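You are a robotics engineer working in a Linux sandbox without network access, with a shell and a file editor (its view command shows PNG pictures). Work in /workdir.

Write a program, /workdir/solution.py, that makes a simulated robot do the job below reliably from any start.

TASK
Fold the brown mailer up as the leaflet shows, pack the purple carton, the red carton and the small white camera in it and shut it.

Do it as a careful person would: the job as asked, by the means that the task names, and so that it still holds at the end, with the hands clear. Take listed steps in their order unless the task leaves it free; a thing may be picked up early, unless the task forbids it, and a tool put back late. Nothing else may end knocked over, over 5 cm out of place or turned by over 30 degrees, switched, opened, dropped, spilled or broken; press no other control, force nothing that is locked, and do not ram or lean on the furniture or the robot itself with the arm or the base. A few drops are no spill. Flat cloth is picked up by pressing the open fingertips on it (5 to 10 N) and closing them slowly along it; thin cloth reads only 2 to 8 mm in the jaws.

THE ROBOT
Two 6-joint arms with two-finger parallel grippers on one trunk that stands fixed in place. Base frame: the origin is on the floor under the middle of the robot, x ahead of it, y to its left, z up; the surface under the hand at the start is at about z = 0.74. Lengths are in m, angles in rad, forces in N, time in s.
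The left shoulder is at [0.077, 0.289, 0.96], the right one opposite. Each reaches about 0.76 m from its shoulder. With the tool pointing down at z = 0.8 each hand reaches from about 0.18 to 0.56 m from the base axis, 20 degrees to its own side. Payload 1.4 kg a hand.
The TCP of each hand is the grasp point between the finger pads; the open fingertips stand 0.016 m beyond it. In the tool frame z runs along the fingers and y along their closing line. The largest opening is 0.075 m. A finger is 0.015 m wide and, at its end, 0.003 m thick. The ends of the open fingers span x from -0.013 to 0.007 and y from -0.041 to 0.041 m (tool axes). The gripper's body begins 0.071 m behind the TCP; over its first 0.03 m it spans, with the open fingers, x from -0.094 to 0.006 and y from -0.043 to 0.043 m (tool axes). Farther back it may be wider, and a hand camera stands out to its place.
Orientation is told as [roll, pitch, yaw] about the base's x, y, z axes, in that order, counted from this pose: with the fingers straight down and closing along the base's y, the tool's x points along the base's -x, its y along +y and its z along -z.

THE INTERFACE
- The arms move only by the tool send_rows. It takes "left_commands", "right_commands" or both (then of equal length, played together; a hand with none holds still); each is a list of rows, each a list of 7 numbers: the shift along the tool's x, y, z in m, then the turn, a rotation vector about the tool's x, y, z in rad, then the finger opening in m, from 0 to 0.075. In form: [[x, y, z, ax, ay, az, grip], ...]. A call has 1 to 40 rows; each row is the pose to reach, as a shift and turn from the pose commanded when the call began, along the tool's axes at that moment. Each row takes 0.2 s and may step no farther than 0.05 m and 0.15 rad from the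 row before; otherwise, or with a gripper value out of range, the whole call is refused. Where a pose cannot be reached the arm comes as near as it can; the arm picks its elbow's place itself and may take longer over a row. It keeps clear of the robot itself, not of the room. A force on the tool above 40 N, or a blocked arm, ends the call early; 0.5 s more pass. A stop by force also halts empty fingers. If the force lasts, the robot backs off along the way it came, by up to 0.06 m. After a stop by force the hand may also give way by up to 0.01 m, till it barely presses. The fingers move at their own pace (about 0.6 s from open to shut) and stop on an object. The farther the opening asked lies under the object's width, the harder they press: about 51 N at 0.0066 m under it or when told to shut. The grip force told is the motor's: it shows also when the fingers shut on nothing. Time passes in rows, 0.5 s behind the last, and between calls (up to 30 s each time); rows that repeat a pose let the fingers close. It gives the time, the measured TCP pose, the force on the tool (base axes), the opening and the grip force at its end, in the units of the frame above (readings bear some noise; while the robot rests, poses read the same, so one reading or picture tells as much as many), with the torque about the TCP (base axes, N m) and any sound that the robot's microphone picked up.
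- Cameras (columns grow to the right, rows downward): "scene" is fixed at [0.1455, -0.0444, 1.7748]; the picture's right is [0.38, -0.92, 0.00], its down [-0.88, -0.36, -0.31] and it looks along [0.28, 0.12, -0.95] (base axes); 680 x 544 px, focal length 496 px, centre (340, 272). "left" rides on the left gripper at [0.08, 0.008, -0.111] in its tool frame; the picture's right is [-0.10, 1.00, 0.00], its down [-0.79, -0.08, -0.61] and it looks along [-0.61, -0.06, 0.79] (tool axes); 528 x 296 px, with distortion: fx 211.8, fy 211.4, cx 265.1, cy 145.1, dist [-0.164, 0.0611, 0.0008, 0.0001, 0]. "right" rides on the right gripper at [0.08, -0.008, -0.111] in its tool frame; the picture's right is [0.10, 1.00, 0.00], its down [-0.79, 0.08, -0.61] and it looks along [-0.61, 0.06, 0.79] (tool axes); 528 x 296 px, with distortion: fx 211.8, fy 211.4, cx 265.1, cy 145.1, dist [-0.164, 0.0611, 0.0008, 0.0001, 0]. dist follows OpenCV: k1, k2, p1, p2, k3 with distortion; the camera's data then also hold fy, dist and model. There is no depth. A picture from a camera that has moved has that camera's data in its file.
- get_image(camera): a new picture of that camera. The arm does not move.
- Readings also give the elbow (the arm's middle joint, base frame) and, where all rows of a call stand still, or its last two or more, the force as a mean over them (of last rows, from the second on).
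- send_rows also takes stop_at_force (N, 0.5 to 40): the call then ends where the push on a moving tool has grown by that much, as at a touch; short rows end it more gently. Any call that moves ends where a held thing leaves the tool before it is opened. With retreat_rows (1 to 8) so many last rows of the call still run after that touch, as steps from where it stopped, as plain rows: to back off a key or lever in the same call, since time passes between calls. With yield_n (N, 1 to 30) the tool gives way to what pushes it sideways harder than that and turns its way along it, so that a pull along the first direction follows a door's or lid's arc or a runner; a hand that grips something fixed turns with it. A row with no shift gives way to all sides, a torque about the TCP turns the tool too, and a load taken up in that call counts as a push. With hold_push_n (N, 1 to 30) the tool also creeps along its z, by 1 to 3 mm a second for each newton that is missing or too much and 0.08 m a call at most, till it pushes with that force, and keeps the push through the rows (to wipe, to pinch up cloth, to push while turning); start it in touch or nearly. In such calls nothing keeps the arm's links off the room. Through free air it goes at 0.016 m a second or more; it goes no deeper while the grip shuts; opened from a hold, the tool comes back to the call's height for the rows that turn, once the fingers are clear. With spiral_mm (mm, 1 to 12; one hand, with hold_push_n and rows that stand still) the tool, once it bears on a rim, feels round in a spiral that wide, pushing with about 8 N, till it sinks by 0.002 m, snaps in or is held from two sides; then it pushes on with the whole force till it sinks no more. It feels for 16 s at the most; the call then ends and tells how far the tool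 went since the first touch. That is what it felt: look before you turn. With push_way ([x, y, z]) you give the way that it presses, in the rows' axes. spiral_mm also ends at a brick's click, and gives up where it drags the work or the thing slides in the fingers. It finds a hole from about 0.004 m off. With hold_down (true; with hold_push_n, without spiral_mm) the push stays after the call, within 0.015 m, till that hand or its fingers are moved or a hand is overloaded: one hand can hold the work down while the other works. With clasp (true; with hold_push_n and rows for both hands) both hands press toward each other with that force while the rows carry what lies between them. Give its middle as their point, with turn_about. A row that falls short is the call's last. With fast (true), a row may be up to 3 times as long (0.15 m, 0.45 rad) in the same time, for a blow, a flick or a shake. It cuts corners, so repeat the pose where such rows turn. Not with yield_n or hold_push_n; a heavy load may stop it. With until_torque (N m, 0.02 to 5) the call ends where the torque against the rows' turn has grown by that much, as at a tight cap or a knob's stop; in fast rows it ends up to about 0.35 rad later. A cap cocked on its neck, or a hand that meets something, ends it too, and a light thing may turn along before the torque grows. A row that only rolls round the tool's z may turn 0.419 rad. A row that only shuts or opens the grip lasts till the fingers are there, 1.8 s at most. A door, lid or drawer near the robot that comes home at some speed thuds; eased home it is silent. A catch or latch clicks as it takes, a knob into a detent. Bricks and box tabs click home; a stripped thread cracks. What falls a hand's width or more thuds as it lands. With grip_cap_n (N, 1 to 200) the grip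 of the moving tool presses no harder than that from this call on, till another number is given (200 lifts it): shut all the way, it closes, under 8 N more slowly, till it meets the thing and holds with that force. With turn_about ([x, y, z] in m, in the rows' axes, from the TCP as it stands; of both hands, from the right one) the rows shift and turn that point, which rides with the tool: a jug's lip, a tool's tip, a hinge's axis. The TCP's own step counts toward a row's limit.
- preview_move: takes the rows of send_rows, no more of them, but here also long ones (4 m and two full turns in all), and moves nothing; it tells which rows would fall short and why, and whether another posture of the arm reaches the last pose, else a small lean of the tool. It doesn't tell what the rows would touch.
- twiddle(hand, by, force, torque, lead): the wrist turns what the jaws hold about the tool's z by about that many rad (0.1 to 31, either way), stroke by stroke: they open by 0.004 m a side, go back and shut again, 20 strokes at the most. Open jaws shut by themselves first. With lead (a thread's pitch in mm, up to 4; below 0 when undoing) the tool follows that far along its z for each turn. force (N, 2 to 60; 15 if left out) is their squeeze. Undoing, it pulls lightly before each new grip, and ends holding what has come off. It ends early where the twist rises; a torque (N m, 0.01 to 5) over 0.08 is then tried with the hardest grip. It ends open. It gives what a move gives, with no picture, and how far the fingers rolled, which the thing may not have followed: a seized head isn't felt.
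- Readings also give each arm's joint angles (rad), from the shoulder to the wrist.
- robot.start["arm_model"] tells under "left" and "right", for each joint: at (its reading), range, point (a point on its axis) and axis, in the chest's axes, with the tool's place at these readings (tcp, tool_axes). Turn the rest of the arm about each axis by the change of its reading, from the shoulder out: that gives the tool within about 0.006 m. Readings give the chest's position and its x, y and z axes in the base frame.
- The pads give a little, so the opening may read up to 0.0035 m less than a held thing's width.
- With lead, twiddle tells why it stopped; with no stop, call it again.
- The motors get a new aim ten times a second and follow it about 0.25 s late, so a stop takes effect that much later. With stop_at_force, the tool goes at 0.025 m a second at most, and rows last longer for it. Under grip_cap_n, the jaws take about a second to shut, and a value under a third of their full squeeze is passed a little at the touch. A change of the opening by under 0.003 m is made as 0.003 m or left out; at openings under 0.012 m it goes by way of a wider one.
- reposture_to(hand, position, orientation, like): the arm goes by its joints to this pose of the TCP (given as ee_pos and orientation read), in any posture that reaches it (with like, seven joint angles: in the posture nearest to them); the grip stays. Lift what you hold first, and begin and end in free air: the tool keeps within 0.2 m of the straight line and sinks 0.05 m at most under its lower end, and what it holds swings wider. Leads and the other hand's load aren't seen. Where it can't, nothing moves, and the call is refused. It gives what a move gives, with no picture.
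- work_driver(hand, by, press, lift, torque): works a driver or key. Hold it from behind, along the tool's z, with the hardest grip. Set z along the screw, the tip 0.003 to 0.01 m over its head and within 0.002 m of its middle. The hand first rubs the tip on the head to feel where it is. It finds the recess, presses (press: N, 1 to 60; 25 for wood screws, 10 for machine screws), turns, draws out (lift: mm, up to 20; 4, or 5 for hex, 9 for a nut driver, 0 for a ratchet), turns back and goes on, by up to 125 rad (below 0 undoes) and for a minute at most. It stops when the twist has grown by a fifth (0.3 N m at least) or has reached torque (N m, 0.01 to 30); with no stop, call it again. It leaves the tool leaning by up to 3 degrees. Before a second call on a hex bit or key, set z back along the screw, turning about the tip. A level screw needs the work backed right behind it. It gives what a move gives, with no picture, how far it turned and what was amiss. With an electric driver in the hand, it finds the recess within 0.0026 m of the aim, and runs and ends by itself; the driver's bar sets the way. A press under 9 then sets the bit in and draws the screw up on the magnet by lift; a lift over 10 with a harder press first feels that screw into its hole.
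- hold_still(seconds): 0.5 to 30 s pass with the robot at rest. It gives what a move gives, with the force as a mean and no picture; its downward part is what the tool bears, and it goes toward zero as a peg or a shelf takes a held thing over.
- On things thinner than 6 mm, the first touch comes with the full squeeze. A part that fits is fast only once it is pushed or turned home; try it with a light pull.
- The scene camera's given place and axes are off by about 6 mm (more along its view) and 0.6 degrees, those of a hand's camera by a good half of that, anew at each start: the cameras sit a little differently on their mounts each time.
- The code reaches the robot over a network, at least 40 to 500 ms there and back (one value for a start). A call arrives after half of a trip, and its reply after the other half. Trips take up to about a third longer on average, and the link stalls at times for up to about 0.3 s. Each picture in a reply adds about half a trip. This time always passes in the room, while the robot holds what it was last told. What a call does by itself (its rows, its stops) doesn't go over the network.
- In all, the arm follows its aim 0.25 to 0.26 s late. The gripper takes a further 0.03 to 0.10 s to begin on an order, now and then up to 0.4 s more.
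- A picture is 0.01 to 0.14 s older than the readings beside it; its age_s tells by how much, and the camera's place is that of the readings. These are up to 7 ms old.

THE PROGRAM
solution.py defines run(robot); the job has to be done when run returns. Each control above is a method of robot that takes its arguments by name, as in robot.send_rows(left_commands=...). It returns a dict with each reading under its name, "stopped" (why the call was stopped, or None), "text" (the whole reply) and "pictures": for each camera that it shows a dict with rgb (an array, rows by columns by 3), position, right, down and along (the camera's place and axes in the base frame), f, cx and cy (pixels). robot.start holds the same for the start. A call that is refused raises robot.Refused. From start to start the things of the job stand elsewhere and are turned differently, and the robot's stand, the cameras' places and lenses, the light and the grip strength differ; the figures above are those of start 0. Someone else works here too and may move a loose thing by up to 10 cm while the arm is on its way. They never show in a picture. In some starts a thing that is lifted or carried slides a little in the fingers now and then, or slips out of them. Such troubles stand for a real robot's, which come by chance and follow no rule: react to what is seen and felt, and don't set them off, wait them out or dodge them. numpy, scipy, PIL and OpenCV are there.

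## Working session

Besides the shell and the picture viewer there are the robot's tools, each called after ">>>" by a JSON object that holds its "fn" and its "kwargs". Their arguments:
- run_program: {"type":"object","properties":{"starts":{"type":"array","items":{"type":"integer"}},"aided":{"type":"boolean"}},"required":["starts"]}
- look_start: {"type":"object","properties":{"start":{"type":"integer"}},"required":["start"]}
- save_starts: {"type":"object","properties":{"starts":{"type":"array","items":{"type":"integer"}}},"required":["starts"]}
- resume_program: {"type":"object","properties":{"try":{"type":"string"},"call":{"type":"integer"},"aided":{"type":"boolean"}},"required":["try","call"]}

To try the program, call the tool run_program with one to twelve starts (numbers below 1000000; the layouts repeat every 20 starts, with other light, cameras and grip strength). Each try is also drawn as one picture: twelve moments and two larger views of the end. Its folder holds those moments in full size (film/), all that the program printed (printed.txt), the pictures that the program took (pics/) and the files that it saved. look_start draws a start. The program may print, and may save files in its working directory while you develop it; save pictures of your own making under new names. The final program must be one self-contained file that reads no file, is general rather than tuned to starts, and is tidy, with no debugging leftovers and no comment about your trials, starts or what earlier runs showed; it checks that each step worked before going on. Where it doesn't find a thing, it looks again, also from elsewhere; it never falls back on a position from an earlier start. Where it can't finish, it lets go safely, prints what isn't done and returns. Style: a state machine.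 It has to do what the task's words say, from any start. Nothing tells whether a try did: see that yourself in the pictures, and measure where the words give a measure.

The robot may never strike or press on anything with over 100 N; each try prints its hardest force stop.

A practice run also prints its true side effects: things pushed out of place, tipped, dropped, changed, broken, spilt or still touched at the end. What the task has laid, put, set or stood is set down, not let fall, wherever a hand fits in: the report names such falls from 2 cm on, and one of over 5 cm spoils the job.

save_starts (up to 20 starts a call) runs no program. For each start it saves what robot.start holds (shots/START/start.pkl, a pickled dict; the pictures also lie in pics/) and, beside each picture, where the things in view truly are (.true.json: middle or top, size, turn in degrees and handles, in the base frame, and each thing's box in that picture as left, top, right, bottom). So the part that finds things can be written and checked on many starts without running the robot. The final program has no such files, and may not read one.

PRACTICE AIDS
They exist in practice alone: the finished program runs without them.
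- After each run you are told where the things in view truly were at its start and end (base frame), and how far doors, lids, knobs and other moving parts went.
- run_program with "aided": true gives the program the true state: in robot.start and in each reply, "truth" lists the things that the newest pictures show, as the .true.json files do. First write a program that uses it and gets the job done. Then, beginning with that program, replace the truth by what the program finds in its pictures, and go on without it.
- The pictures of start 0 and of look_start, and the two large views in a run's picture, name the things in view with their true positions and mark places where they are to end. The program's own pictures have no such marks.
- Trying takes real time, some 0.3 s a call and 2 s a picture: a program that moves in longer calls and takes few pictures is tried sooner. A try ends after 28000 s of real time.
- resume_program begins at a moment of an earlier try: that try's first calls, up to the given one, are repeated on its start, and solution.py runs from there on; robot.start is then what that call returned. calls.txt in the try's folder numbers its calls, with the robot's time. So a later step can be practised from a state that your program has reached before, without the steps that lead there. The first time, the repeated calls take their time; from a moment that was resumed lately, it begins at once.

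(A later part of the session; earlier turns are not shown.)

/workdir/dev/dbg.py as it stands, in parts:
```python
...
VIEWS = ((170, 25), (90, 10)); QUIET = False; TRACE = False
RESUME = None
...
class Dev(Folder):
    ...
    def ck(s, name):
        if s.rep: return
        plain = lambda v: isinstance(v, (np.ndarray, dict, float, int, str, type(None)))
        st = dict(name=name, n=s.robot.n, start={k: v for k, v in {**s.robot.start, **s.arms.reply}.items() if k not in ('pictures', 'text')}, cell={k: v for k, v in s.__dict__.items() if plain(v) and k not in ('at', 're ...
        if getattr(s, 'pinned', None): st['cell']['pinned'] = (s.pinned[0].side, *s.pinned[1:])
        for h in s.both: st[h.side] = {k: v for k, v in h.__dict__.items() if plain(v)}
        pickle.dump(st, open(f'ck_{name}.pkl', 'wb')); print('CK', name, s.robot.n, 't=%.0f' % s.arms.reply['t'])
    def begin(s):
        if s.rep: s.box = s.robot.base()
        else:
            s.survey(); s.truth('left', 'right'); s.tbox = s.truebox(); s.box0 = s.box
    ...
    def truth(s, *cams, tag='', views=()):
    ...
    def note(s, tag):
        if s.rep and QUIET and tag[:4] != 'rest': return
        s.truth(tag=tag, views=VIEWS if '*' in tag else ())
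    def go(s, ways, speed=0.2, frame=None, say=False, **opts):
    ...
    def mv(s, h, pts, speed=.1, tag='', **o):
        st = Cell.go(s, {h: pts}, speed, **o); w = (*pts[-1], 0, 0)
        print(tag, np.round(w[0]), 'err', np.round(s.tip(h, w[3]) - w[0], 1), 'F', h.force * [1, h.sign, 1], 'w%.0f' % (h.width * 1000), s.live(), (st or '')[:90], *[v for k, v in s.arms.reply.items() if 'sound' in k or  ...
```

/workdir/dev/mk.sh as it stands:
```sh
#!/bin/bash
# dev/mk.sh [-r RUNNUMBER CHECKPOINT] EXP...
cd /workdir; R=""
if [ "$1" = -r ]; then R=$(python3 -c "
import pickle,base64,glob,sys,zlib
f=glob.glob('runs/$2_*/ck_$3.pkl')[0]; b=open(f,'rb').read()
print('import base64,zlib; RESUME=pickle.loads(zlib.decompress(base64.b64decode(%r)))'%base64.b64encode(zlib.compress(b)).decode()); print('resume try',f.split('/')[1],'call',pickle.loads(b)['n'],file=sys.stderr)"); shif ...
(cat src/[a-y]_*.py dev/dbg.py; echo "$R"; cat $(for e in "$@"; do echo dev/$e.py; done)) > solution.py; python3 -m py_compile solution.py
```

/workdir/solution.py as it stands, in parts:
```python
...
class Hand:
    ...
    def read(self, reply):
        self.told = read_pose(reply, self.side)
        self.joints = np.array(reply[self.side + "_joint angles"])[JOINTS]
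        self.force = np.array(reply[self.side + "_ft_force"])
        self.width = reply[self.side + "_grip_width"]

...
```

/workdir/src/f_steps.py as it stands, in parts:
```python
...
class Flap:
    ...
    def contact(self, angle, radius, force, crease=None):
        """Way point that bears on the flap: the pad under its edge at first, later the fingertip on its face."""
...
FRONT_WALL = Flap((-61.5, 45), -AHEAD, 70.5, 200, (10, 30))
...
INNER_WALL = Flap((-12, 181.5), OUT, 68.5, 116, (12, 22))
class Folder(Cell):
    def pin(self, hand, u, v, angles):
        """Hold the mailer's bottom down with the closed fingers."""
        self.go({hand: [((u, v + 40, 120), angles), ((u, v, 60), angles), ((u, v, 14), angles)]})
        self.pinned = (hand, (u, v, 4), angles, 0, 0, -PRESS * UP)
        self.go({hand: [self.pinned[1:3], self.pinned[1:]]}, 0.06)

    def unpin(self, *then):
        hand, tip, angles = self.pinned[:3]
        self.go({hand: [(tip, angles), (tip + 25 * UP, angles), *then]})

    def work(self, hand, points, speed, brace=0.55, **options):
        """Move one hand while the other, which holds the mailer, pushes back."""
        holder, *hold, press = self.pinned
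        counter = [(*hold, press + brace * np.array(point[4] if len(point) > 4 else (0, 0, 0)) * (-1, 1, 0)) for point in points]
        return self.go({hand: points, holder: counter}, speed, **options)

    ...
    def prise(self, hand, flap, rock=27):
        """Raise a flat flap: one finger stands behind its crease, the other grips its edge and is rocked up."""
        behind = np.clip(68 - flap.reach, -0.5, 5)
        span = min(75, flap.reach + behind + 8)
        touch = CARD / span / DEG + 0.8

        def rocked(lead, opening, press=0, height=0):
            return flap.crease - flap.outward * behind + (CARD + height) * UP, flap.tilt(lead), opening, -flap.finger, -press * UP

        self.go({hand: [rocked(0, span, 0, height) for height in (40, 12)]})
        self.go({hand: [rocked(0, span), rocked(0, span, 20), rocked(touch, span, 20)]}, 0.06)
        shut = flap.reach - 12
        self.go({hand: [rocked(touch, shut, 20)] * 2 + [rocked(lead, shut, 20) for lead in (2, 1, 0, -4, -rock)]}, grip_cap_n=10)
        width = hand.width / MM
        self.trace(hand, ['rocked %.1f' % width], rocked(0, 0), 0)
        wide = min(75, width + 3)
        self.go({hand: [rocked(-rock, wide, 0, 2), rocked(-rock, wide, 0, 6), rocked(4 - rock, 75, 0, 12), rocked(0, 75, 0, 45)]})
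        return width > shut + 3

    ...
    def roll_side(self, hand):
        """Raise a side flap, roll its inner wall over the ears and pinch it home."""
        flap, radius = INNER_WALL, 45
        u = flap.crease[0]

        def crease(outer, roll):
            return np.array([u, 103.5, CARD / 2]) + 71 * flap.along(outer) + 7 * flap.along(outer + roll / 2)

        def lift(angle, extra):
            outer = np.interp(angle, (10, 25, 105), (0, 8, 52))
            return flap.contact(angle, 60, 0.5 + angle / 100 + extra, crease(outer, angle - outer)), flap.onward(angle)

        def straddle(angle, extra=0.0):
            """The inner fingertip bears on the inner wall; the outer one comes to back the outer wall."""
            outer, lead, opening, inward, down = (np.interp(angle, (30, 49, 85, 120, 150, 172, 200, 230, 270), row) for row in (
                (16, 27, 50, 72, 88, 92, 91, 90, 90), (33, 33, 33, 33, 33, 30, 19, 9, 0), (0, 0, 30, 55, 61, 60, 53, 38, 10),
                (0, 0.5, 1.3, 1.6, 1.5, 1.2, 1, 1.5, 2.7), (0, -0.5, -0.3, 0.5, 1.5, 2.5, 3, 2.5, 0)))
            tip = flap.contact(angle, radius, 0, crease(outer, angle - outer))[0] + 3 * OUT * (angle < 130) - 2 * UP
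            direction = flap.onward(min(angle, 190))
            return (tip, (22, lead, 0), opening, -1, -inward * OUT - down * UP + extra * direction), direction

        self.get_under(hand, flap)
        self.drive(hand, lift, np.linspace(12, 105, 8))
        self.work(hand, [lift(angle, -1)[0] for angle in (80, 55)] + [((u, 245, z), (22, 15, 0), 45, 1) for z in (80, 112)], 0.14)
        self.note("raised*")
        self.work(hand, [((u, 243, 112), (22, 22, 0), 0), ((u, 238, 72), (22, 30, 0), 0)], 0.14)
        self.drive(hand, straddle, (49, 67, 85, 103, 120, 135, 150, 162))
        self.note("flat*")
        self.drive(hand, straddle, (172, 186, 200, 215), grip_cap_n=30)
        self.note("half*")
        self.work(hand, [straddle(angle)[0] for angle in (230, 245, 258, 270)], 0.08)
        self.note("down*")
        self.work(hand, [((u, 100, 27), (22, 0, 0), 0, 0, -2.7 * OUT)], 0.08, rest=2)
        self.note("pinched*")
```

View /workdir/runs/026_start11/film.png

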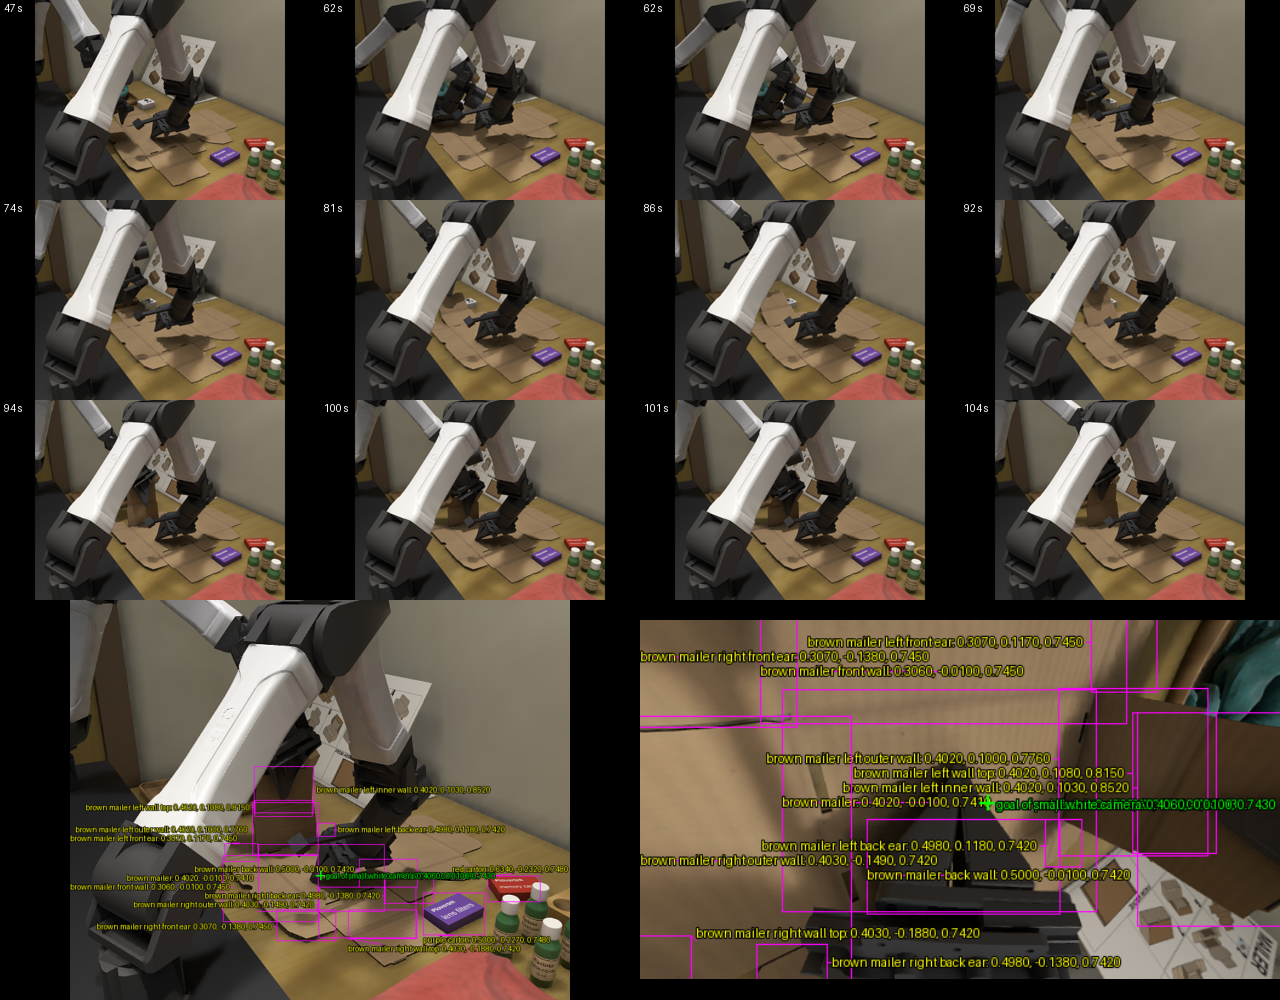

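```bash
cd /workdir && ls runs/026_start11/pics | grep png | tr '\n' ' '; cat dev/mont.py | head -30; tail -3 runs/024_start11/calls.txt
```

```text
065_left.png 066_right.png 071_scene.png 072_left.png 073_right.png 075_scene.png 076_left.png 077_right.png 079_left.png 086_scene.png 087_left.png 088_right.png 098_scene.png 099_left.png 100_right.png 107_scene.png 108_left.png 109_right.png 112_scene.png 113_left.png 114_right.png 116_scene.png 117_left.png 118_right.png 120_scene.png 121_left.png 122_right.png 124_scene.png 125_left.png 126_right.png import sys,cv2,glob,numpy as np,os
# usage: mont.py run scale cols [crop x0,y0,x1,y1 | -] names...
run=sys.argv[1]
d=sorted(glob.glob('/workdir/runs/*'))[-1] if run=='last' else glob.glob('/workdir/runs/%s*'%run)[0]
sc=float(sys.argv[2]); cols=int(sys.argv[3]); crop=None if sys.argv[4]=='-' else list(map(int,sys.argv[4].split(',')))
fs=[]
for n in sys.argv[5:]:
    if ':' in n:
        cam,sl=n.split(':',1); al=sorted(glob.glob(d+'/pics/*_%s.png'%cam)) if cam!='film' else sorted(glob.glob(d+'/film/*.png'))
        if ',' in sl or ':' not in sl: fs+=[al[int(i)] for i in sl.split(',') if i]
        else: fs+=al[slice(*[int(x) if x else None for x in sl.split(':')])]
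    else: fs+=sorted(glob.glob(d+'/pics/%s*.png'%n))
ims=[]
for f in fs:
    im=cv2.imread(f)
    if crop and im.shape[0]>400: im=im[crop[1]:crop[3],crop[0]:crop[2]]
    im=(255*(im/255.)**0.8).astype(np.uint8)
    ims.append((f,im))
W=int(ims[0][1].shape[1]*sc); out=[]
for f,im in ims:
    im=cv2.resize(im,(W,int(im.shape[0]*W/im.shape[1])),interpolation=cv2.INTER_CUBIC if W>im.shape[1] else cv2.INTER_AREA)
    cv2.putText(im,os.path.basename(f)[:-4],(4,14),0,0.45,(0,255,255),1); out.append(im)
rows=[]
for i in range(0,len(out),cols):
    r=out[i:i+cols]; H=max(x.shape[0] for x in r)
    r=[np.pad(x,((0,H-x.shape[0]),(0,0),(0,0))) for x in r]+[np.zeros((H,W,3),np.uint8)]*(cols-len(r))
    rows.append(np.hstack(r))
cv2.imwrite('/workdir/tmp/a.png',np.vstack(rows))
70 69.4 s get_image
71 69.6 s get_image
72 69.8 s get_image
```

```bash
cd /workdir && python3 dev/mont.py last 0.8 3 - 099_left 108_left 113_left 100_right 109_right 114_right
```

```text
(no output)
```

View /workdir/tmp/a.png

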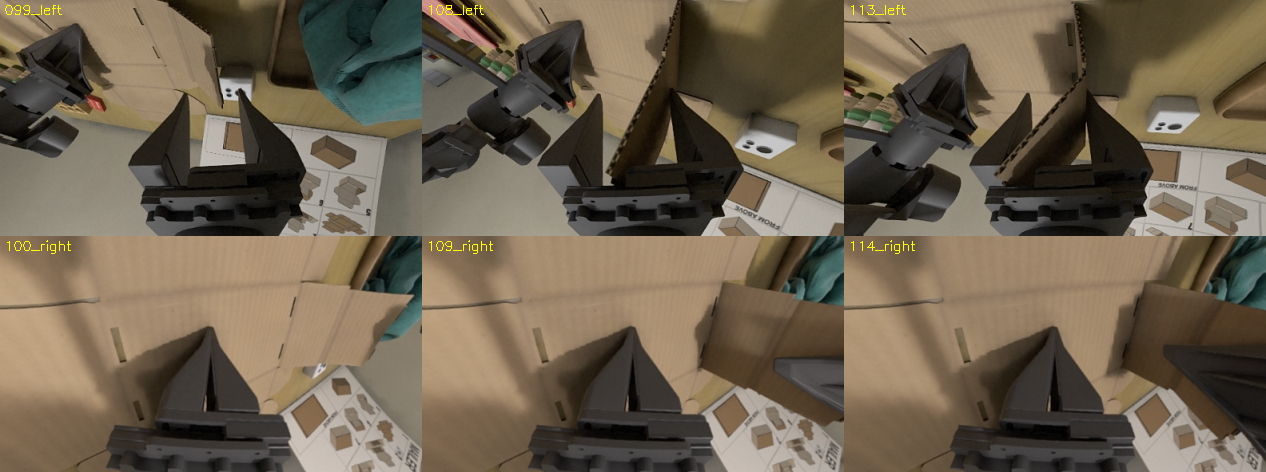

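```bash
cd /workdir && python3 - <<'EOF'
s=open('src/f_steps.py').read()
s=s.replace("""[((u, 245, z), (22, 15, 0), 45, 1) for z in (80, 112)], 0.14)""","""[((u, 245, z), (22, 15, 0), 45, 1) for z in (80, 112)], 0.14, grip_cap_n=200)""")
s=s.replace("[((u, 243, 112), (22, 22, 0), 0), ((u, 238, 72), (22, 30, 0), 0)]","[((u, 243, 112), (22, 22, 0), opening) for opening in (20, 0)] + [((u, 240, 72), (22, 30, 0), 0)]")
s=s.replace(", 20), rocked(touch, span, 20)]",", 16), rocked(touch, span, 16)]").replace("shut, 20)","shut, 16)")
open('src/f_steps.py','w').write(s)
EOF
dev/mk.sh -r 024 front e17; sed -i 's/^\(import base64.*\)$/\1; RESUME["n"]=72/' solution.py; grep -c 'RESUME\["n"\]=72' solution.py
```

```text
1resume try 024_start11 call 50
```

>>> {"fn": "resume_program", "kwargs": {"try": "024_start11", "call": 72, "aided": true}}

```text
start 11: the program ran to its end; ended at 126 s after 58 calls; force stops 1, the hardest at 51 N; side effects: mailer is still touched; mailer left inner is still touched; picture: runs/027_start11/film.png
truly, at the start (base frame, m): brown mailer middle [0.369, 0.002, 0.741], turned -92.0 degrees; purple carton middle [0.495, -0.225, 0.748], turned -86.0 degrees; brown mailer inside top [0.373, 0.002, 0.743], turned -92.0 degrees; red carton middle [0.634, -0.232, 0.748], turned -119.0 degrees; small white camera middle [0.483, 0.225, 0.754], turned -85.0 degrees; brown mailer right wall top middle [0.363, -0.176, 0.741], turned to 0.0 degrees (shut 90.0, open 0.0); brown mailer right inner wall middle [0.362, -0.214, 0.741], turned to 0.0 degrees (shut 90.0, open 0.0); brown mailer left front ear middle [0.277, 0.133, 0.741], turned to -0.0 degrees (shut 90.0, open 0.0); brown mailer right outer wall middle [0.364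, -0.137, 0.741], turned to 0.0 degrees (shut 90.0, open 0.0); brown mailer left outer wall middle [0.373, 0.141, 0.741], turned to 0.0 degrees (shut 90.0, open 0.0); brown mailer left wall top middle [0.375, 0.18, 0.741], turned to 0.0 degrees (shut 90.0, open 0.0); brown mailer left inner wall middle [0.376, 0.218, 0.741], turned to 0.0 degrees (shut 90.0, open 0.0); brown mailer right front ear middle [0.269, -0.122, 0.741], turned to -0.0 degrees (shut 90.0, open 0.0); brown mailer right back ear middle [0.46, -0.129, 0.741], turned to 0.0 degrees (shut 90.0, open 0.0); brown mailer front wall middle [0.272, 0.005, 0.741], turned to 0.0 degrees (shut 90.0, open 0.0); travel bottle middle [0.495, -0.32, 0.782], turned -115.0 degrees
truly, at the end (base frame, m): brown mailer middle [0.376, -0.001, 0.741], turned -95.0 degrees; purple carton middle [0.495, -0.225, 0.748], turned -86.0 degrees; brown mailer inside top [0.38, -0.001, 0.743], turned -95.0 degrees; red carton middle [0.634, -0.232, 0.748], turned -119.0 degrees; small white camera middle [0.484, 0.224, 0.754], turned -86.0 degrees; brown mailer left inner wall middle [0.383, 0.078, 0.838], turned to 29.6 degrees (shut 90.0, open 0.0); brown mailer left wall top middle [0.385, 0.109, 0.815], turned to 32.8 degrees (shut 90.0, open 0.0); brown mailer left front ear middle [0.333, 0.105, 0.784], turned to 86.3 degrees (shut 90.0, open 0.0); brown mailer left outer wall middle [0.385, 0.106, 0.777], turned to 83.4 degrees (shut 90.0, open 0.0); brown mailer front wall middle [0.3, 0.005, 0.773], turned to 63.8 degrees (shut 90.0, open 0.0); brown mailer back wall middle [0.473, -0.009, 0.741], turned to 0.0 degrees (shut 90.0, open 0.0); brown mailer right outer wall middle [0.365, -0.139, 0.742], turned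 to 0.0 degrees (shut 90.0, open 0.0); brown mailer right front ear middle [0.29, -0.122, 0.772], turned to -0.5 degrees (shut 90.0, open 0.0); brown mailer right back ear middle [0.462, -0.136, 0.742], turned to 0.0 degrees (shut 90.0, open 0.0); brown mailer right wall top middle [0.362, -0.178, 0.742], turned to 0.0 degrees (shut 90.0, open 0.0); brown mailer left back ear middle [0.482, 0.119, 0.742], turned to 0.1 degrees (shut 90.0, open 0.0)
truly, parts that move: brown mailer right wall top turns from 90 (shut) to 0 (open) degrees: 0 at the start, 0 to 0 on the way, 0 at the end; brown mailer right inner wall turns from 90 (shut) to 0 (open) degrees: 0 at the start, 0 to 0 on the way, 0 at the end; brown mailer left front ear turns from 90 (shut) to 0 (open) degrees: -0 at the start, -11.2 to 159.1 on the way, 86.3 at the end; brown mailer right outer wall turns from 90 (shut) to 0 (open) degrees: 0 at the start, 0 to 0.1 on the way, 0 at the end; brown mailer left outer wall turns from 90 (shut) to 0 (open) degrees: 0 at the start, 0 to 106.3 on the way, 83.4 at the end; brown mailer left wall top turns from 90 (shut) to 0 (open) degrees: 0 at the start, -0.8 to 58.5 on the way, 32.8 at the end; brown mailer left inner wall turns from 90 (shut) to 0 (open) degrees: 0 at the start, 0 to 52.6 on the way, 29.6 at the end; brown mailer right front ear turns from 90 (shut) to 0 (open) degrees: -0 at the start, -11.2 to -0 on the way, -0.5 at the end
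```

```bash
cd /workdir && cut -c1-190 $(ls -d runs/* | tail -1)/out.txt
```

```text
    grip 18.0 err [-7.1  5.4 -7. ] x0.0 lFE=7 front=79 box [0.376, -0.001, 0.741] -95.0 t0
ear*    box [0.376, -0.001, 0.741] -95.0 0 lFE=159 front wall=84
rest    box [0.376, -0.001, 0.741] -95.0 0 lFE=84 front wall=79
CK ear 86 t=87
    rocked 66.9 err [-3.8 -0.6  1.5] x0.0 linner=30 front=79 lFE=84 box [0.376, -0.001, 0.741] -95.0 t0
set    box [0.376, -0.001, 0.741] -95.0 0 linner wall=8
CK set 95 t=97
    25 err [-4.7  4.9 -4.4] x0.9 linner=13 lwall top=2 front=79 louter=3 lFE=84 box [0.376, -0.001, 0.741] -95.0 t0
    52 err [-2.7  3.4 -3.1] x1.6 linner=27 front=79 lwall top=12 louter=12 lFE=84 box [0.376, -0.001, 0.741] -95.0 t0
    78 err [-3.2 -5.1 -1.4] x0.9 linner=33 front=79 lwall top=16 lFE=84 louter=36 box [0.376, -0.001, 0.741] -95.0 t0
    105 err [-2.  -3.7 -2.3] x0.3 linner=28 lwall top=12 front=79 lFE=84 louter=61 box [0.376, -0.001, 0.741] -95.0 t0
raised*    box [0.376, -0.001, 0.741] -95.0 0 linner wall=14 lwall top=3 louter wall=26
    67 err [-4.3 -1.3 -2.9] x-0.0 linner=17 lwall top=5 front=79 louter=40 lFE=84 box [0.376, -0.001, 0.741] -95.0 t0
    103 err [-2.3 -0.4 -3.2] x-0.2 linner=21 lwall top=8 front=79 louter=67 lFE=84 box [0.376, -0.001, 0.741] -95.0 t0
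    135 err [-3.5  0.7 -6.1] x-0.7 lwall top=11 linner=24 louter=93 lFE=106 front=78 box [0.376, -0.001, 0.741] -95.0 t0
    162 err [-4.3  2.2 -7.6] x-1.7 lwall top=36 linner=32 louter=102 lFE=145 front=73 box [0.376, -0.001, 0.741] -95.0 t0
flat*    box [0.376, -0.001, 0.741] -95.0 0 linner wall=31 front wall=72
    186 err [-2.3 -1.2 -3.5] x-0.5 lwall top=58 louter=105 linner=32 lFE=147 front=70 box [0.376, -0.001, 0.741] -95.0 t0
    215 err [ -1.9 -12.9  15.1] x1.7 lwall top=55 linner=37 louter=106 lFE=150 front=70 box [0.376, -0.001, 0.741] -95.0 t0
half*    box [0.376, -0.001, 0.741] -95.0 0 
down*    box [0.376, -0.001, 0.741] -95.0 0 lwall top=42 linner wall=52
pinched*    box [0.376, -0.001, 0.741] -95.0 0 
CK pinched 126 t=123
free    box [0.376, -0.001, 0.741] -95.0 0 linner wall=30 lwall top=33 lFE=86 louter wall=83 front wall=64
```

```bash
cd /workdir
python3 - <<'EOF'
s=open('src/f_steps.py').read()
a=s.index("            outer, lead, opening, inward, down = ("); b=s.index("            tip = flap.contact(angle, radius")
s=s[:a]+'''            outer, lead, opening, inward, down = (np.interp(angle, (43, 62, 96, 123, 145, 172, 200, 230, 270), row) for row in (
                (26, 40, 67, 85, 87, 88, 89, 90, 90), (33, 33, 33, 33, 33, 27, 17, 8, 0), (0, 0, 30, 55, 72, 70, 61, 42, 10),
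                (0.5, 1.0, 1.6, 1.5, 1.0, 0.5, 0.5, 1.5, 2.7), (-0.5, -0.3, 0.2, 1.2, 2, 2.7, 3, 2.5, 0)))
'''+s[b:]
s=s.replace("flap, radius = INNER_WALL, 45","flap, radius = INNER_WALL, 54")
s=s.replace("(49, 67, 85, 103, 120, 135, 150, 162))","(45, 62, 80, 96, 110, 123, 135, 147, 160, 172))").replace("(172, 186, 200, 215), grip_cap_n=30)","(186, 200, 215, 230), grip_cap_n=30)")
s=s.replace("for angle in (230, 245, 258, 270)]","for angle in (245, 258, 270)]").replace("((u, 100, 27), (22, 0, 0), 0, 0,","((u, 100, 20), (22, 0, 0), 0, 0,")
s=s.replace("outer = np.interp(angle, (10, 25, 105), (0, 8, 52))","outer = np.interp(angle, (10, 25, 50, 105), (0, 6, 16, 60))")
open('src/f_steps.py','w').write(s)
EOF
cat > dev/e18.py <<'EOF'
SETUP=dict(box=(.376,-.001,-5),angles={'front':79,'left front ear':84,'left inner':8}); TRACE=True; VIEWS=()
def run(robot):
    c=Dev(robot); h,o=c.both
    if not c.at: c.begin(); c.go({h:[((-12,220,110),(12,0,0),60)],o:[((0,150,150),(0,20,0),0)]}); c.pin(o,0,15,(0,35,0))
    c.truth('left','right'); c.roll_side(h); c.ck('pinched')
    c.work(h,[((-12,100,20),(22,0,0),0,0,(0,-2.7,0))],.1,rest=3,grip_cap_n=200); c.note('hard')
    c.work(h,[((-12,100,27),(22,0,0),24),((-12,100,110),(22,0,0),30)],.1); c.note('free')
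EOF
python3 dev/rep.py e18 0.0 | cut -c1-200 | tail -12; dev/mk.sh -r 027 set e18
```

```text
    96 err [-0.6  0.  -0.7] x-0.4     box 376 0 z-0 yaw -5 | louter=65[39..65] ltop=19[13..19] linner=14 | Ltip-/linner:2 Lfin-/linner:2
    123 err [-1.   0.9 -1.5] x-0.4     box 376 0 z-0 yaw -5 | louter=78[65..78] ltop=30[19..30] linner=21[14..21] | Ltip-/linner:1 lFE/louter:1
    147 err [-1.2  1.2 -1.9] x-0.6     box 376 0 z-0 yaw -5 | louter=81 ltop=40[30..40] linner=32[21..32] | Ltip-/linner:2 lFE/louter:1
    172 err [-1.3  3.8 -3.8] x-1.0     box 376 0 z-0 yaw -5 | ltop=54[40..54] linner=42[32..42] | Ltip-/linner:2 lFE/louter:1
flat*     box 376 0 z-0 yaw -5 |  | 
    200 err [-0.1 -0.7 10. ] x1.5     box 376 0 z-0 yaw -5 | lFE=103[86..103] louter=89[80..89] ltop=43[43..54] linner=60[42..60] | lFE/louter:0 Ltip+/louter:6 Ltip-/linner:7 lFE/linner:25
    230 err [2.5 2.  7.6] x2.6     box 376 0 z-0 yaw -5 | lFE=90[90..103] ltop=44[24..46] linner=94[60..94] | lFE/linner:43 Ltip+/louter:16 Ltip-/linner:11 lFE/ltop:34
half*     box 376 0 z-0 yaw -5 |  | 
down*     box 376 -0 z-0 yaw -5 | ltop=48[43..48] linner=126[94..127] | lFE/louter:5 lFE/ltop:122 lFE/linner:90 Ltip+/louter:15 Ltip-/linner:13 Lfin+/louter:5
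pinched*     box 376 -0 z-0 yaw -5 | front=84[80..84] ltop=81[48..81] linner=99[99..128] | lFE/ltop:234 lFE/linner:79 Lfin+/louter:20 Ltip-/linner:10 Lfin-/linner:8 LATCHED {'left'}
hard     box 376 -0 z-0 yaw -5 | front=87 ltop=86[81..86] linner=94[94..99] | lFE/ltop:127 lFE/linner:10 Lfin+/louter:20 Ltip-/linner:10 Lfin-/linner:12 Ltip+/louter:4 LATCHED {'left'}
free     box 376 -0 z-0 yaw -5 | linner=90[90..94] | lFE/ltop:39 lFE/linner:2 Ltip+/louter:2 Lfin+/louter:12 Ltip-/linner:6 Lfin-/linner:9 LATCHED {'left'}resume try 027_start11 call 95
```

>>> {"fn": "resume_program", "kwargs": {"try": "027_start11", "call": 95, "aided": true}}

```text
start 11: the program ran to its end; ended at 127 s after 42 calls; force stops 0; side effects: mailer is still touched; picture: runs/028_start11/film.png
truly, at the start (base frame, m): brown mailer middle [0.369, 0.002, 0.741], turned -92.0 degrees; purple carton middle [0.495, -0.225, 0.748], turned -86.0 degrees; brown mailer inside top [0.373, 0.002, 0.743], turned -92.0 degrees; red carton middle [0.634, -0.232, 0.748], turned -119.0 degrees; small white camera middle [0.483, 0.225, 0.754], turned -85.0 degrees; brown mailer right wall top middle [0.363, -0.176, 0.741], turned to 0.0 degrees (shut 90.0, open 0.0); brown mailer right inner wall middle [0.362, -0.214, 0.741], turned to 0.0 degrees (shut 90.0, open 0.0); brown mailer left front ear middle [0.277, 0.133, 0.741], turned to -0.0 degrees (shut 90.0, open 0.0); brown mailer right outer wall middle [0.364, -0.137, 0.741], turned to 0.0 degrees (shut 90.0, open 0.0); brown mailer left outer wall middle [0.373, 0.141, 0.741], turned to 0.0 degrees (shut 90.0, open 0.0); brown mailer left wall top middle [0.375, 0.18, 0.741], turned to 0.0 degrees (shut 90.0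, open 0.0); brown mailer left inner wall middle [0.376, 0.218, 0.741], turned to 0.0 degrees (shut 90.0, open 0.0); brown mailer right front ear middle [0.269, -0.122, 0.741], turned to -0.0 degrees (shut 90.0, open 0.0); brown mailer right back ear middle [0.46, -0.129, 0.741], turned to 0.0 degrees (shut 90.0, open 0.0); brown mailer front wall middle [0.272, 0.005, 0.741], turned to 0.0 degrees (shut 90.0, open 0.0); travel bottle middle [0.495, -0.32, 0.782], turned -115.0 degrees
truly, at the end (base frame, m): brown mailer middle [0.376, -0.001, 0.741], turned -95.0 degrees; purple carton middle [0.495, -0.225, 0.748], turned -86.0 degrees; brown mailer inside top [0.38, -0.001, 0.743], turned -95.0 degrees; red carton middle [0.634, -0.232, 0.748], turned -119.0 degrees; small white camera middle [0.484, 0.224, 0.754], turned -86.0 degrees; brown mailer left inner wall middle [0.386, 0.119, 0.821], turned to 69.2 degrees (shut 90.0, open 0.0); brown mailer front wall middle [0.309, 0.004, 0.776], turned to 79.3 degrees (shut 90.0, open 0.0); brown mailer left wall top middle [0.388, 0.148, 0.8], turned to 28.3 degrees (shut 90.0, open 0.0); brown mailer left front ear middle [0.344, 0.105, 0.78], turned to 83.7 degrees (shut 90.0, open 0.0); brown mailer left outer wall middle [0.386, 0.125, 0.769], turned to 50.3 degrees (shut 90.0, open 0.0); brown mailer back wall middle [0.473, -0.009, 0.742], turned to 0.0 degrees (shut 90.0, open 0.0); brown mailer right outer wall middle [0.365, -0.139, 0.742], turned to 0.0 degrees (shut 90.0, open 0.0); brown mailer right front ear middle [0.298, -0.123, 0.775], turned to -0.5 degrees (shut 90.0, open 0.0); brown mailer right back ear middle [0.462, -0.136, 0.742], turned to 0.0 degrees (shut 90.0, open 0.0); brown mailer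 right wall top middle [0.362, -0.178, 0.742], turned to 0.0 degrees (shut 90.0, open 0.0); brown mailer left back ear middle [0.482, 0.119, 0.742], turned to 0.1 degrees (shut 90.0, open 0.0)
truly, parts that move: brown mailer right wall top turns from 90 (shut) to 0 (open) degrees: 0 at the start, 0 to 0 on the way, 0 at the end; brown mailer right inner wall turns from 90 (shut) to 0 (open) degrees: 0 at the start, 0 to 0 on the way, 0 at the end; brown mailer left front ear turns from 90 (shut) to 0 (open) degrees: -0 at the start, -0.5 to 159.1 on the way, 83.7 at the end; brown mailer right outer wall turns from 90 (shut) to 0 (open) degrees: 0 at the start, 0 to 0 on the way, 0 at the end; brown mailer left outer wall turns from 90 (shut) to 0 (open) degrees: 0 at the start, 0 to 93.5 on the way, 50.3 at the end; brown mailer left wall top turns from 90 (shut) to 0 (open) degrees: 0 at the start, -0.8 to 54.9 on the way, 28.3 at the end; brown mailer left inner wall turns from 90 (shut) to 0 (open) degrees: 0 at the start, 0 to 125 on the way, 69.2 at the end; brown mailer right front ear turns from 90 (shut) to 0 (open) degrees: -0 at the start, -0.5 to -0 on the way, -0.5 at the end
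```

```bash
cd /workdir && cut -c1-190 $(ls -d runs/* | tail -1)/out.txt
```

```text
    25 err [-3.9  5.  -3.5] x0.8 linner=12 lwall top=2 front=79 louter=2 lFE=84 box [0.376, -0.001, 0.741] -95.0 t0
    52 err [-2.6  4.7 -2.4] x1.6 linner=26 front=79 lwall top=12 louter=11 lFE=84 box [0.376, -0.001, 0.741] -95.0 t0
    78 err [-2.  -4.8 -0.4] x0.9 linner=31 front=79 lwall top=14 lFE=84 louter=38 box [0.376, -0.001, 0.741] -95.0 t0
    105 err [-2.9 -4.9 -3.7] x0.0 linner=25 lwall top=10 front=79 lFE=84 louter=68 box [0.376, -0.001, 0.741] -95.0 t0
raised*    box [0.376, -0.001, 0.741] -95.0 0 linner wall=13 lwall top=1 louter wall=30
    62 err [-4.  -2.1 -1.9] x-0.2 linner=14 lwall top=2 front=79 louter=42 lFE=84 box [0.376, -0.001, 0.741] -95.0 t0
    96 err [-3.2 -1.4 -3.4] x-0.4 linner=19 lwall top=6 front=79 louter=70 lFE=84 box [0.376, -0.001, 0.741] -95.0 t0
    123 err [-3.3  1.7 -7.6] x-0.8 linner=23 lwall top=8 front=78 lFE=90 louter=90 box [0.376, -0.001, 0.741] -95.0 t0
    147 err [-4.   1.4 -7.1] x-1.6 lwall top=24 linner=34 louter=93 lFE=107 front=78 box [0.376, -0.001, 0.741] -95.0 t0
    172 err [-3.3  2.9 -7.5] x-2.0 lwall top=55 linner=35 louter=94 lFE=108 front=78 box [0.376, -0.001, 0.741] -95.0 t0
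flat*    box [0.376, -0.001, 0.741] -95.0 0 
    200 err [-2.   0.1 -6.1] x-0.9 linner=70 lwall top=49 louter=92 lFE=100 front=78 box [0.376, -0.001, 0.741] -95.0 t0
    230 err [-0.5 -1.3 -0.2] x-0.9 linner=95 louter=91 lFE=94 lwall top=49 front=78 box [0.376, -0.001, 0.741] -95.0 t0
half*    box [0.376, -0.001, 0.741] -95.0 0 linner wall=97 lwall top=47
down*    box [0.376, -0.001, 0.741] -95.0 0 linner wall=113 louter wall=90 lFE=90
pinched*    box [0.376, -0.001, 0.741] -95.0 0 linner wall=117 lwall top=49
CK pinched 129 t=122
hard    box [0.376, -0.001, 0.741] -95.0 0 linner wall=125 lwall top=54
free    box [0.376, -0.001, 0.741] -95.0 0 linner wall=69 lwall top=28 lFE=84 louter wall=50
```

```bash
cd /workdir
cat > dev/e19.py <<'EOF'
SETUP=dict(box=(.376,-.001,-5),angles={'front':79,'left front ear':84,'left inner':8}); TRACE=True; VIEWS=()
def run(robot):
    c=Dev(robot); h,o=c.both; F=FRONT_WALL; A=(22,0,0)
    if not c.at: c.begin(); c.go({h:[((-12,220,110),(12,0,0),60)],o:[((0,150,150),(0,20,0),0)]}); c.pin(o,0,15,(0,35,0)); c.roll_side(h)
    c.truth('left','right'); c.mv(h,[((-12,100,22),A,0,0,(0,-2.7,-6))],tag='hold')
    c.unpin(((0,45,110),(10,30,-30)),((-95,60,110),(25,30,-90),22,-1))
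    c.mv(o,[F.contact(62,56,0)],.1,'out'); c.mv(o,[F.contact(80,56,1),F.contact(93,56,3)],.06,'up'); c.truth('left'); c.ck('up')
    c.mv(h,[((-12,100,22),A,10,0,(0,-2.7,0))],tag='w10',rest=2)
    c.mv(h,[((-12,100,22),A,14,0,(0,-2.7,0))],tag='w14',rest=2)
    c.mv(h,[((-12,100,22),A,22,0,(0,-2.7,0))],tag='w22',rest=2)
    c.mv(h,[((-12,100,22),A,9,0,(0,-2.7,0))],tag='w9',rest=2)
    c.mv(h,[((-12,100,12),A,6,0,(0,-2.7,-10))],tag='down',rest=2,grip_cap_n=10)
    c.mv(h,[((-12,100,12),A,0,0,(0,-2.7,-10))],tag='hard',rest=2,grip_cap_n=200); c.note('hard')
    c.mv(h,[((-12,100,27),A,24),((-12,100,110),A,30)],tag='free')
EOF
python3 dev/rep.py e19 0.0 | cut -c1-220 | tail -13; dev/mk.sh -r 028 pinched e19
```

```text
     box 376 -0 z-0 yaw -5 |  |  LATCHED {'left'}
hold [-12 100  22] err [ 3.8  0.3 10.1] F [-1.2041  6.8316  9.4248] w9     box 376 -0 z-0 yaw -5 | front=87 ltop=85[81..85] linner=95[95..99] | lFE/ltop:127 lFE/linner:12 Lfin+/louter:18 Ltip-/linner:8 Lfin-/linner:8 Lti
out [-93.  45.  50.] err [-0.   0.1  0.3] F [-5.846   4.5588  4.0295] w36     box 375 -4 z-0 yaw -5 | ltop=89[85..89] linner=91 | lFE/ltop:59 lFE/linner:1 Ltip+/louter:7 Lfin+/louter:16 Ltip-/linner:7 Lfin-/linner:13 lFE
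up [-60.  45.  59.] err [2.8 0.3 2.1] F [-5.0451 -0.1602  6.8854] w25     box 380 -5 z0 yaw -3 |  | Rtip+/front:1 lFE/louter:1 lFE/ltop:4 lFE/linner:6 Ltip+/louter:11 Lfin+/louter:14 Ltip-/linner:6 Lfin-/linner:27 Rtip-/
     box 380 -5 z0 yaw -3 |  |  LATCHED {'left'}
w10 [-12 100  22] err [ 9.2 -9.2  9.6] F [-1.7071  3.8197 -0.1934] w11     box 387 -9 z1 yaw -1 |  | Rtip-/front:4 lFE/louter:1 lFE/linner:5 Ltip+/louter:4 Lfin+/louter:6 Ltip-/linner:2 Lfin-/linner:23 LATCHED {'left'} 
w14 [-12 100  22] err [  7.1 -14.8   9.6] F [-2.269   3.036  -0.3122] w14     box 391 -13 z-0 yaw 0 |  | Rtip-/front:2 Ltip+/louter:2 lFE/ltop:1 lFE/louter:0 Lfin-/linner:0 LATCHED {'left'} 
w22 [-12 100  22] err [  6.  -16.8   9.5] F [-2.4384  2.7792 -0.311 ] w22     box 391 -12 z-0 yaw 0 |  | Rtip-/front:0 lFE/louter:0 lFE/ltop:1 LATCHED {'left'} 
w9 [-12 100  22] err [ 11.6 -14.6  10.8] F [-2.5695  2.5502 -0.7688] w11     box 394 -16 z3 yaw -2 |  | Rtip-/front:3 lFE/louter:1 lFE/ltop:1 Ltip+/louter:12 Lfin-/linner:13 lFE/linner:7 Lfin+/louter:2 LATCHED {'left'} 
down [-12 100  12] err [ 18.  -16.7  11.3] F [ 0.838   0.4255 16.5594] w9     box 394 -20 z4 yaw -5 | lBE=2 | Rtip-/front:3 lFE/louter:1 lFE/linner:7 Ltip+/louter:10 Lfin+/louter:8 Lfin-/linner:11 lFE/ltop:2 LATCHED {'le
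hard [-12 100  12] err [ 18.1 -17.4  10.9] F [ 0.1117  0.8963 16.1342] w9     box 394 -20 z5 yaw -5 |  | Rtip-/front:2 lFE/louter:1 lFE/ltop:2 lFE/linner:3 Lfin+/louter:23 Lfin-/linner:26 Ltip+/louter:10 Ltip-/linner:6 L
hard     box 394 -20 z5 yaw -5 |  |  LATCHED {'left'}
free [-12 100 110] err [-1.8 -3.8 -0.3] F [-0.7016 -1.0092 -4.1411] w30     box 393 -9 z-0 yaw -2 |  | Rtip-/front:1 lFE/louter:1 lFE/ltop:2 lFE/linner:3 Ltip+/louter:2 Lfin+/louter:11 Lfin-/linner:13 Lfin-/front:0 LATCHresume try 028_start11 call 129
```

>>> {"fn": "resume_program", "kwargs": {"try": "028_start11", "call": 129, "aided": true}}

```text
start 11: the program ran to its end; ended at 144 s after 17 calls; force stops 0; side effects: mailer front is still touched; mailer left side is still touched; mailer left inner is still touched; picture: runs/029_start11/film.png
truly, at the start (base frame, m): brown mailer middle [0.369, 0.002, 0.741], turned -92.0 degrees; purple carton middle [0.495, -0.225, 0.748], turned -86.0 degrees; brown mailer inside top [0.373, 0.002, 0.743], turned -92.0 degrees; red carton middle [0.634, -0.232, 0.748], turned -119.0 degrees; small white camera middle [0.483, 0.225, 0.754], turned -85.0 degrees; brown mailer right wall top middle [0.363, -0.176, 0.741], turned to 0.0 degrees (shut 90.0, open 0.0); brown mailer right inner wall middle [0.362, -0.214, 0.741], turned to 0.0 degrees (shut 90.0, open 0.0); brown mailer left front ear middle [0.277, 0.133, 0.741], turned to -0.0 degrees (shut 90.0, open 0.0); brown mailer right outer wall middle [0.364, -0.137, 0.741], turned to 0.0 degrees (shut 90.0, open 0.0); brown mailer left outer wall middle [0.373, 0.141, 0.741], turned to 0.0 degrees (shut 90.0, open 0.0); brown mailer left wall top middle [0.375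, 0.18, 0.741], turned to 0.0 degrees (shut 90.0, open 0.0); brown mailer left inner wall middle [0.376, 0.218, 0.741], turned to 0.0 degrees (shut 90.0, open 0.0); brown mailer right front ear middle [0.269, -0.122, 0.741], turned to -0.0 degrees (shut 90.0, open 0.0); brown mailer right back ear middle [0.46, -0.129, 0.741], turned to 0.0 degrees (shut 90.0, open 0.0); brown mailer front wall middle [0.272, 0.005, 0.741], turned to 0.0 degrees (shut 90.0, open 0.0); travel bottle middle [0.495, -0.32, 0.782], turned -115.0 degrees
truly, at the end (base frame, m): brown mailer middle [0.387, 0.019, 0.794], turned -90.0 degrees; purple carton middle [0.495, -0.225, 0.748], turned -86.0 degrees; brown mailer inside top [0.391, 0.018, 0.795], turned -90.0 degrees; red carton middle [0.634, -0.232, 0.748], turned -119.0 degrees; small white camera middle [0.484, 0.224, 0.754], turned -86.0 degrees; brown mailer left front ear middle [0.349, 0.106, 0.857], turned to 89.4 degrees (shut 90.0, open 0.0); brown mailer left outer wall middle [0.388, 0.11, 0.855], turned to 89.3 degrees (shut 90.0, open 0.0); brown mailer left inner wall middle [0.388, 0.091, 0.857], turned to 111.6 degrees (shut 90.0, open 0.0); brown mailer left wall top middle [0.389, 0.098, 0.89], turned to 47.4 degrees (shut 90.0, open 0.0); brown mailer right front ear middle [0.322, -0.114, 0.797], turned to -0.5 degrees (shut 90.0, open 0.0); brown mailer front wall middle [0.322, 0.009, 0.83], turned to 82.3 degrees (shut 90.0, open 0.0); brown mailer right outer wall middle [0.388, -0.116, 0.76], turned to 2.2 degrees (shut 90.0, open 0.0); brown mailer left back ear middle [0.482, 0.143, 0.823], turned to 1.2 degrees (shut 90.0, open 0.0); brown mailer right wall top middle [0.388, -0.154, 0.752], turned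 to 3.1 degrees (shut 90.0, open 0.0); brown mailer back wall middle [0.484, 0.02, 0.79], turned to -0.9 degrees (shut 90.0, open 0.0); brown mailer right inner wall middle [0.388, -0.192, 0.747], turned to 2.7 degrees (shut 90.0, open 0.0)
truly, parts that move: brown mailer right wall top turns from 90 (shut) to 0 (open) degrees: 0 at the start, 0 to 3.1 on the way, 3.1 at the end; brown mailer right inner wall turns from 90 (shut) to 0 (open) degrees: 0 at the start, 0 to 2.7 on the way, 2.7 at the end; brown mailer left front ear turns from 90 (shut) to 0 (open) degrees: -0 at the start, -0 to 107.5 on the way, 89.4 at the end; brown mailer right outer wall turns from 90 (shut) to 0 (open) degrees: 0 at the start, -0.1 to 2.2 on the way, 2.2 at the end; brown mailer left outer wall turns from 90 (shut) to 0 (open) degrees: 0 at the start, 0 to 93.5 on the way, 89.3 at the end; brown mailer left wall top turns from 90 (shut) to 0 (open) degrees: 0 at the start, -0.8 to 61.1 on the way, 47.4 at the end; brown mailer left inner wall turns from 90 (shut) to 0 (open) degrees: 0 at the start, 0 to 124 on the way, 111.6 at the end; brown mailer right front ear turns from 90 (shut) to 0 (open) degrees: -0 at the start, -0.5 to -0 on the way, -0.5 at the end
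```

```bash
cd /workdir && cut -c1-190 $(ls -d runs/* | tail -1)/out.txt
```

```text
hold [-12 100  22] err [ 0.8 -4.2  5.2] F [-0.6  3.1  4.2] w11 linner=124 louter=90 lFE=90 lwall top=53 front=80 box [0.376, -0.001, 0.741] -95.0 t0 
out [-93.  45.  50.] err [-4.5  3.9 -6.7] F [-1.5  1.3 -0.3] w36 linner=123 louter=90 lFE=90 lwall top=57 front=82 box [0.376, -0.001, 0.741] -95.0 t0 
up [-60.  45.  59.] err [-2.4  8.  -7.7] F [-3.  -1.9  2. ] w25 linner=122 louter=90 lFE=90 lwall top=57 front=82 box [0.383, -0.004, 0.742] -93.0 t0 
CK up 136 t=132
w10 [-12 100  22] err [  8.7 -12.    6.7] F [0.  0.7 0.8] w10 linner=121 louter=90 lFE=90 lwall top=57 front=82 box [0.389, -0.01, 0.742] -91.0 t1 
w14 [-12 100  22] err [  8.7 -13.4   6.9] F [-0.9  0.1 -0.7] w14 linner=120 louter=90 lFE=90 lwall top=54 front=82 box [0.39, -0.01, 0.742] -91.0 t0 
w22 [-12 100  22] err [ 10.2 -17.1   7.5] F [-1.1  1.6  0.3] w20 linner=119 louter=90 lFE=90 lwall top=49 front=82 box [0.392, -0.012, 0.742] -90.0 t0 
w9 [-12 100  22] err [ 12.1 -16.8   8. ] F [-0.3  1.8 -0.2] w9 linner=122 louter=90 lFE=90 lwall top=57 front=82 box [0.392, -0.017, 0.744] -92.0 t1 
down [-12 100  12] err [ 11.4 -17.8   6.8] F [-0.9  0.7 16.8] w10 louter=90 linner=120 lFE=90 lwall top=60 front=82 lBE=1 box [0.392, -0.018, 0.744] -92.0 t1 
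hard [-12 100  12] err [ 11.7 -17.1   6.5] F [-2.3  1.3 18. ] w9 louter=90 linner=119 lFE=90 lwall top=61 front=82 lBE=2 box [0.392, -0.018, 0.745] -92.0 t2 
hard    box [0.392, -0.018, 0.745] -92.0 2 
free [-12 100 110] err [-2.1  1.3 -7.1] F [ 0.3 -1.  -1.8] w29 lFE=89 louter=89 linner=112 lwall top=47 front=82 router=2 lBE=1 rwall top=3 rinner=3 box [0.387, 0.019, 0.794] -90.0 t15 
```

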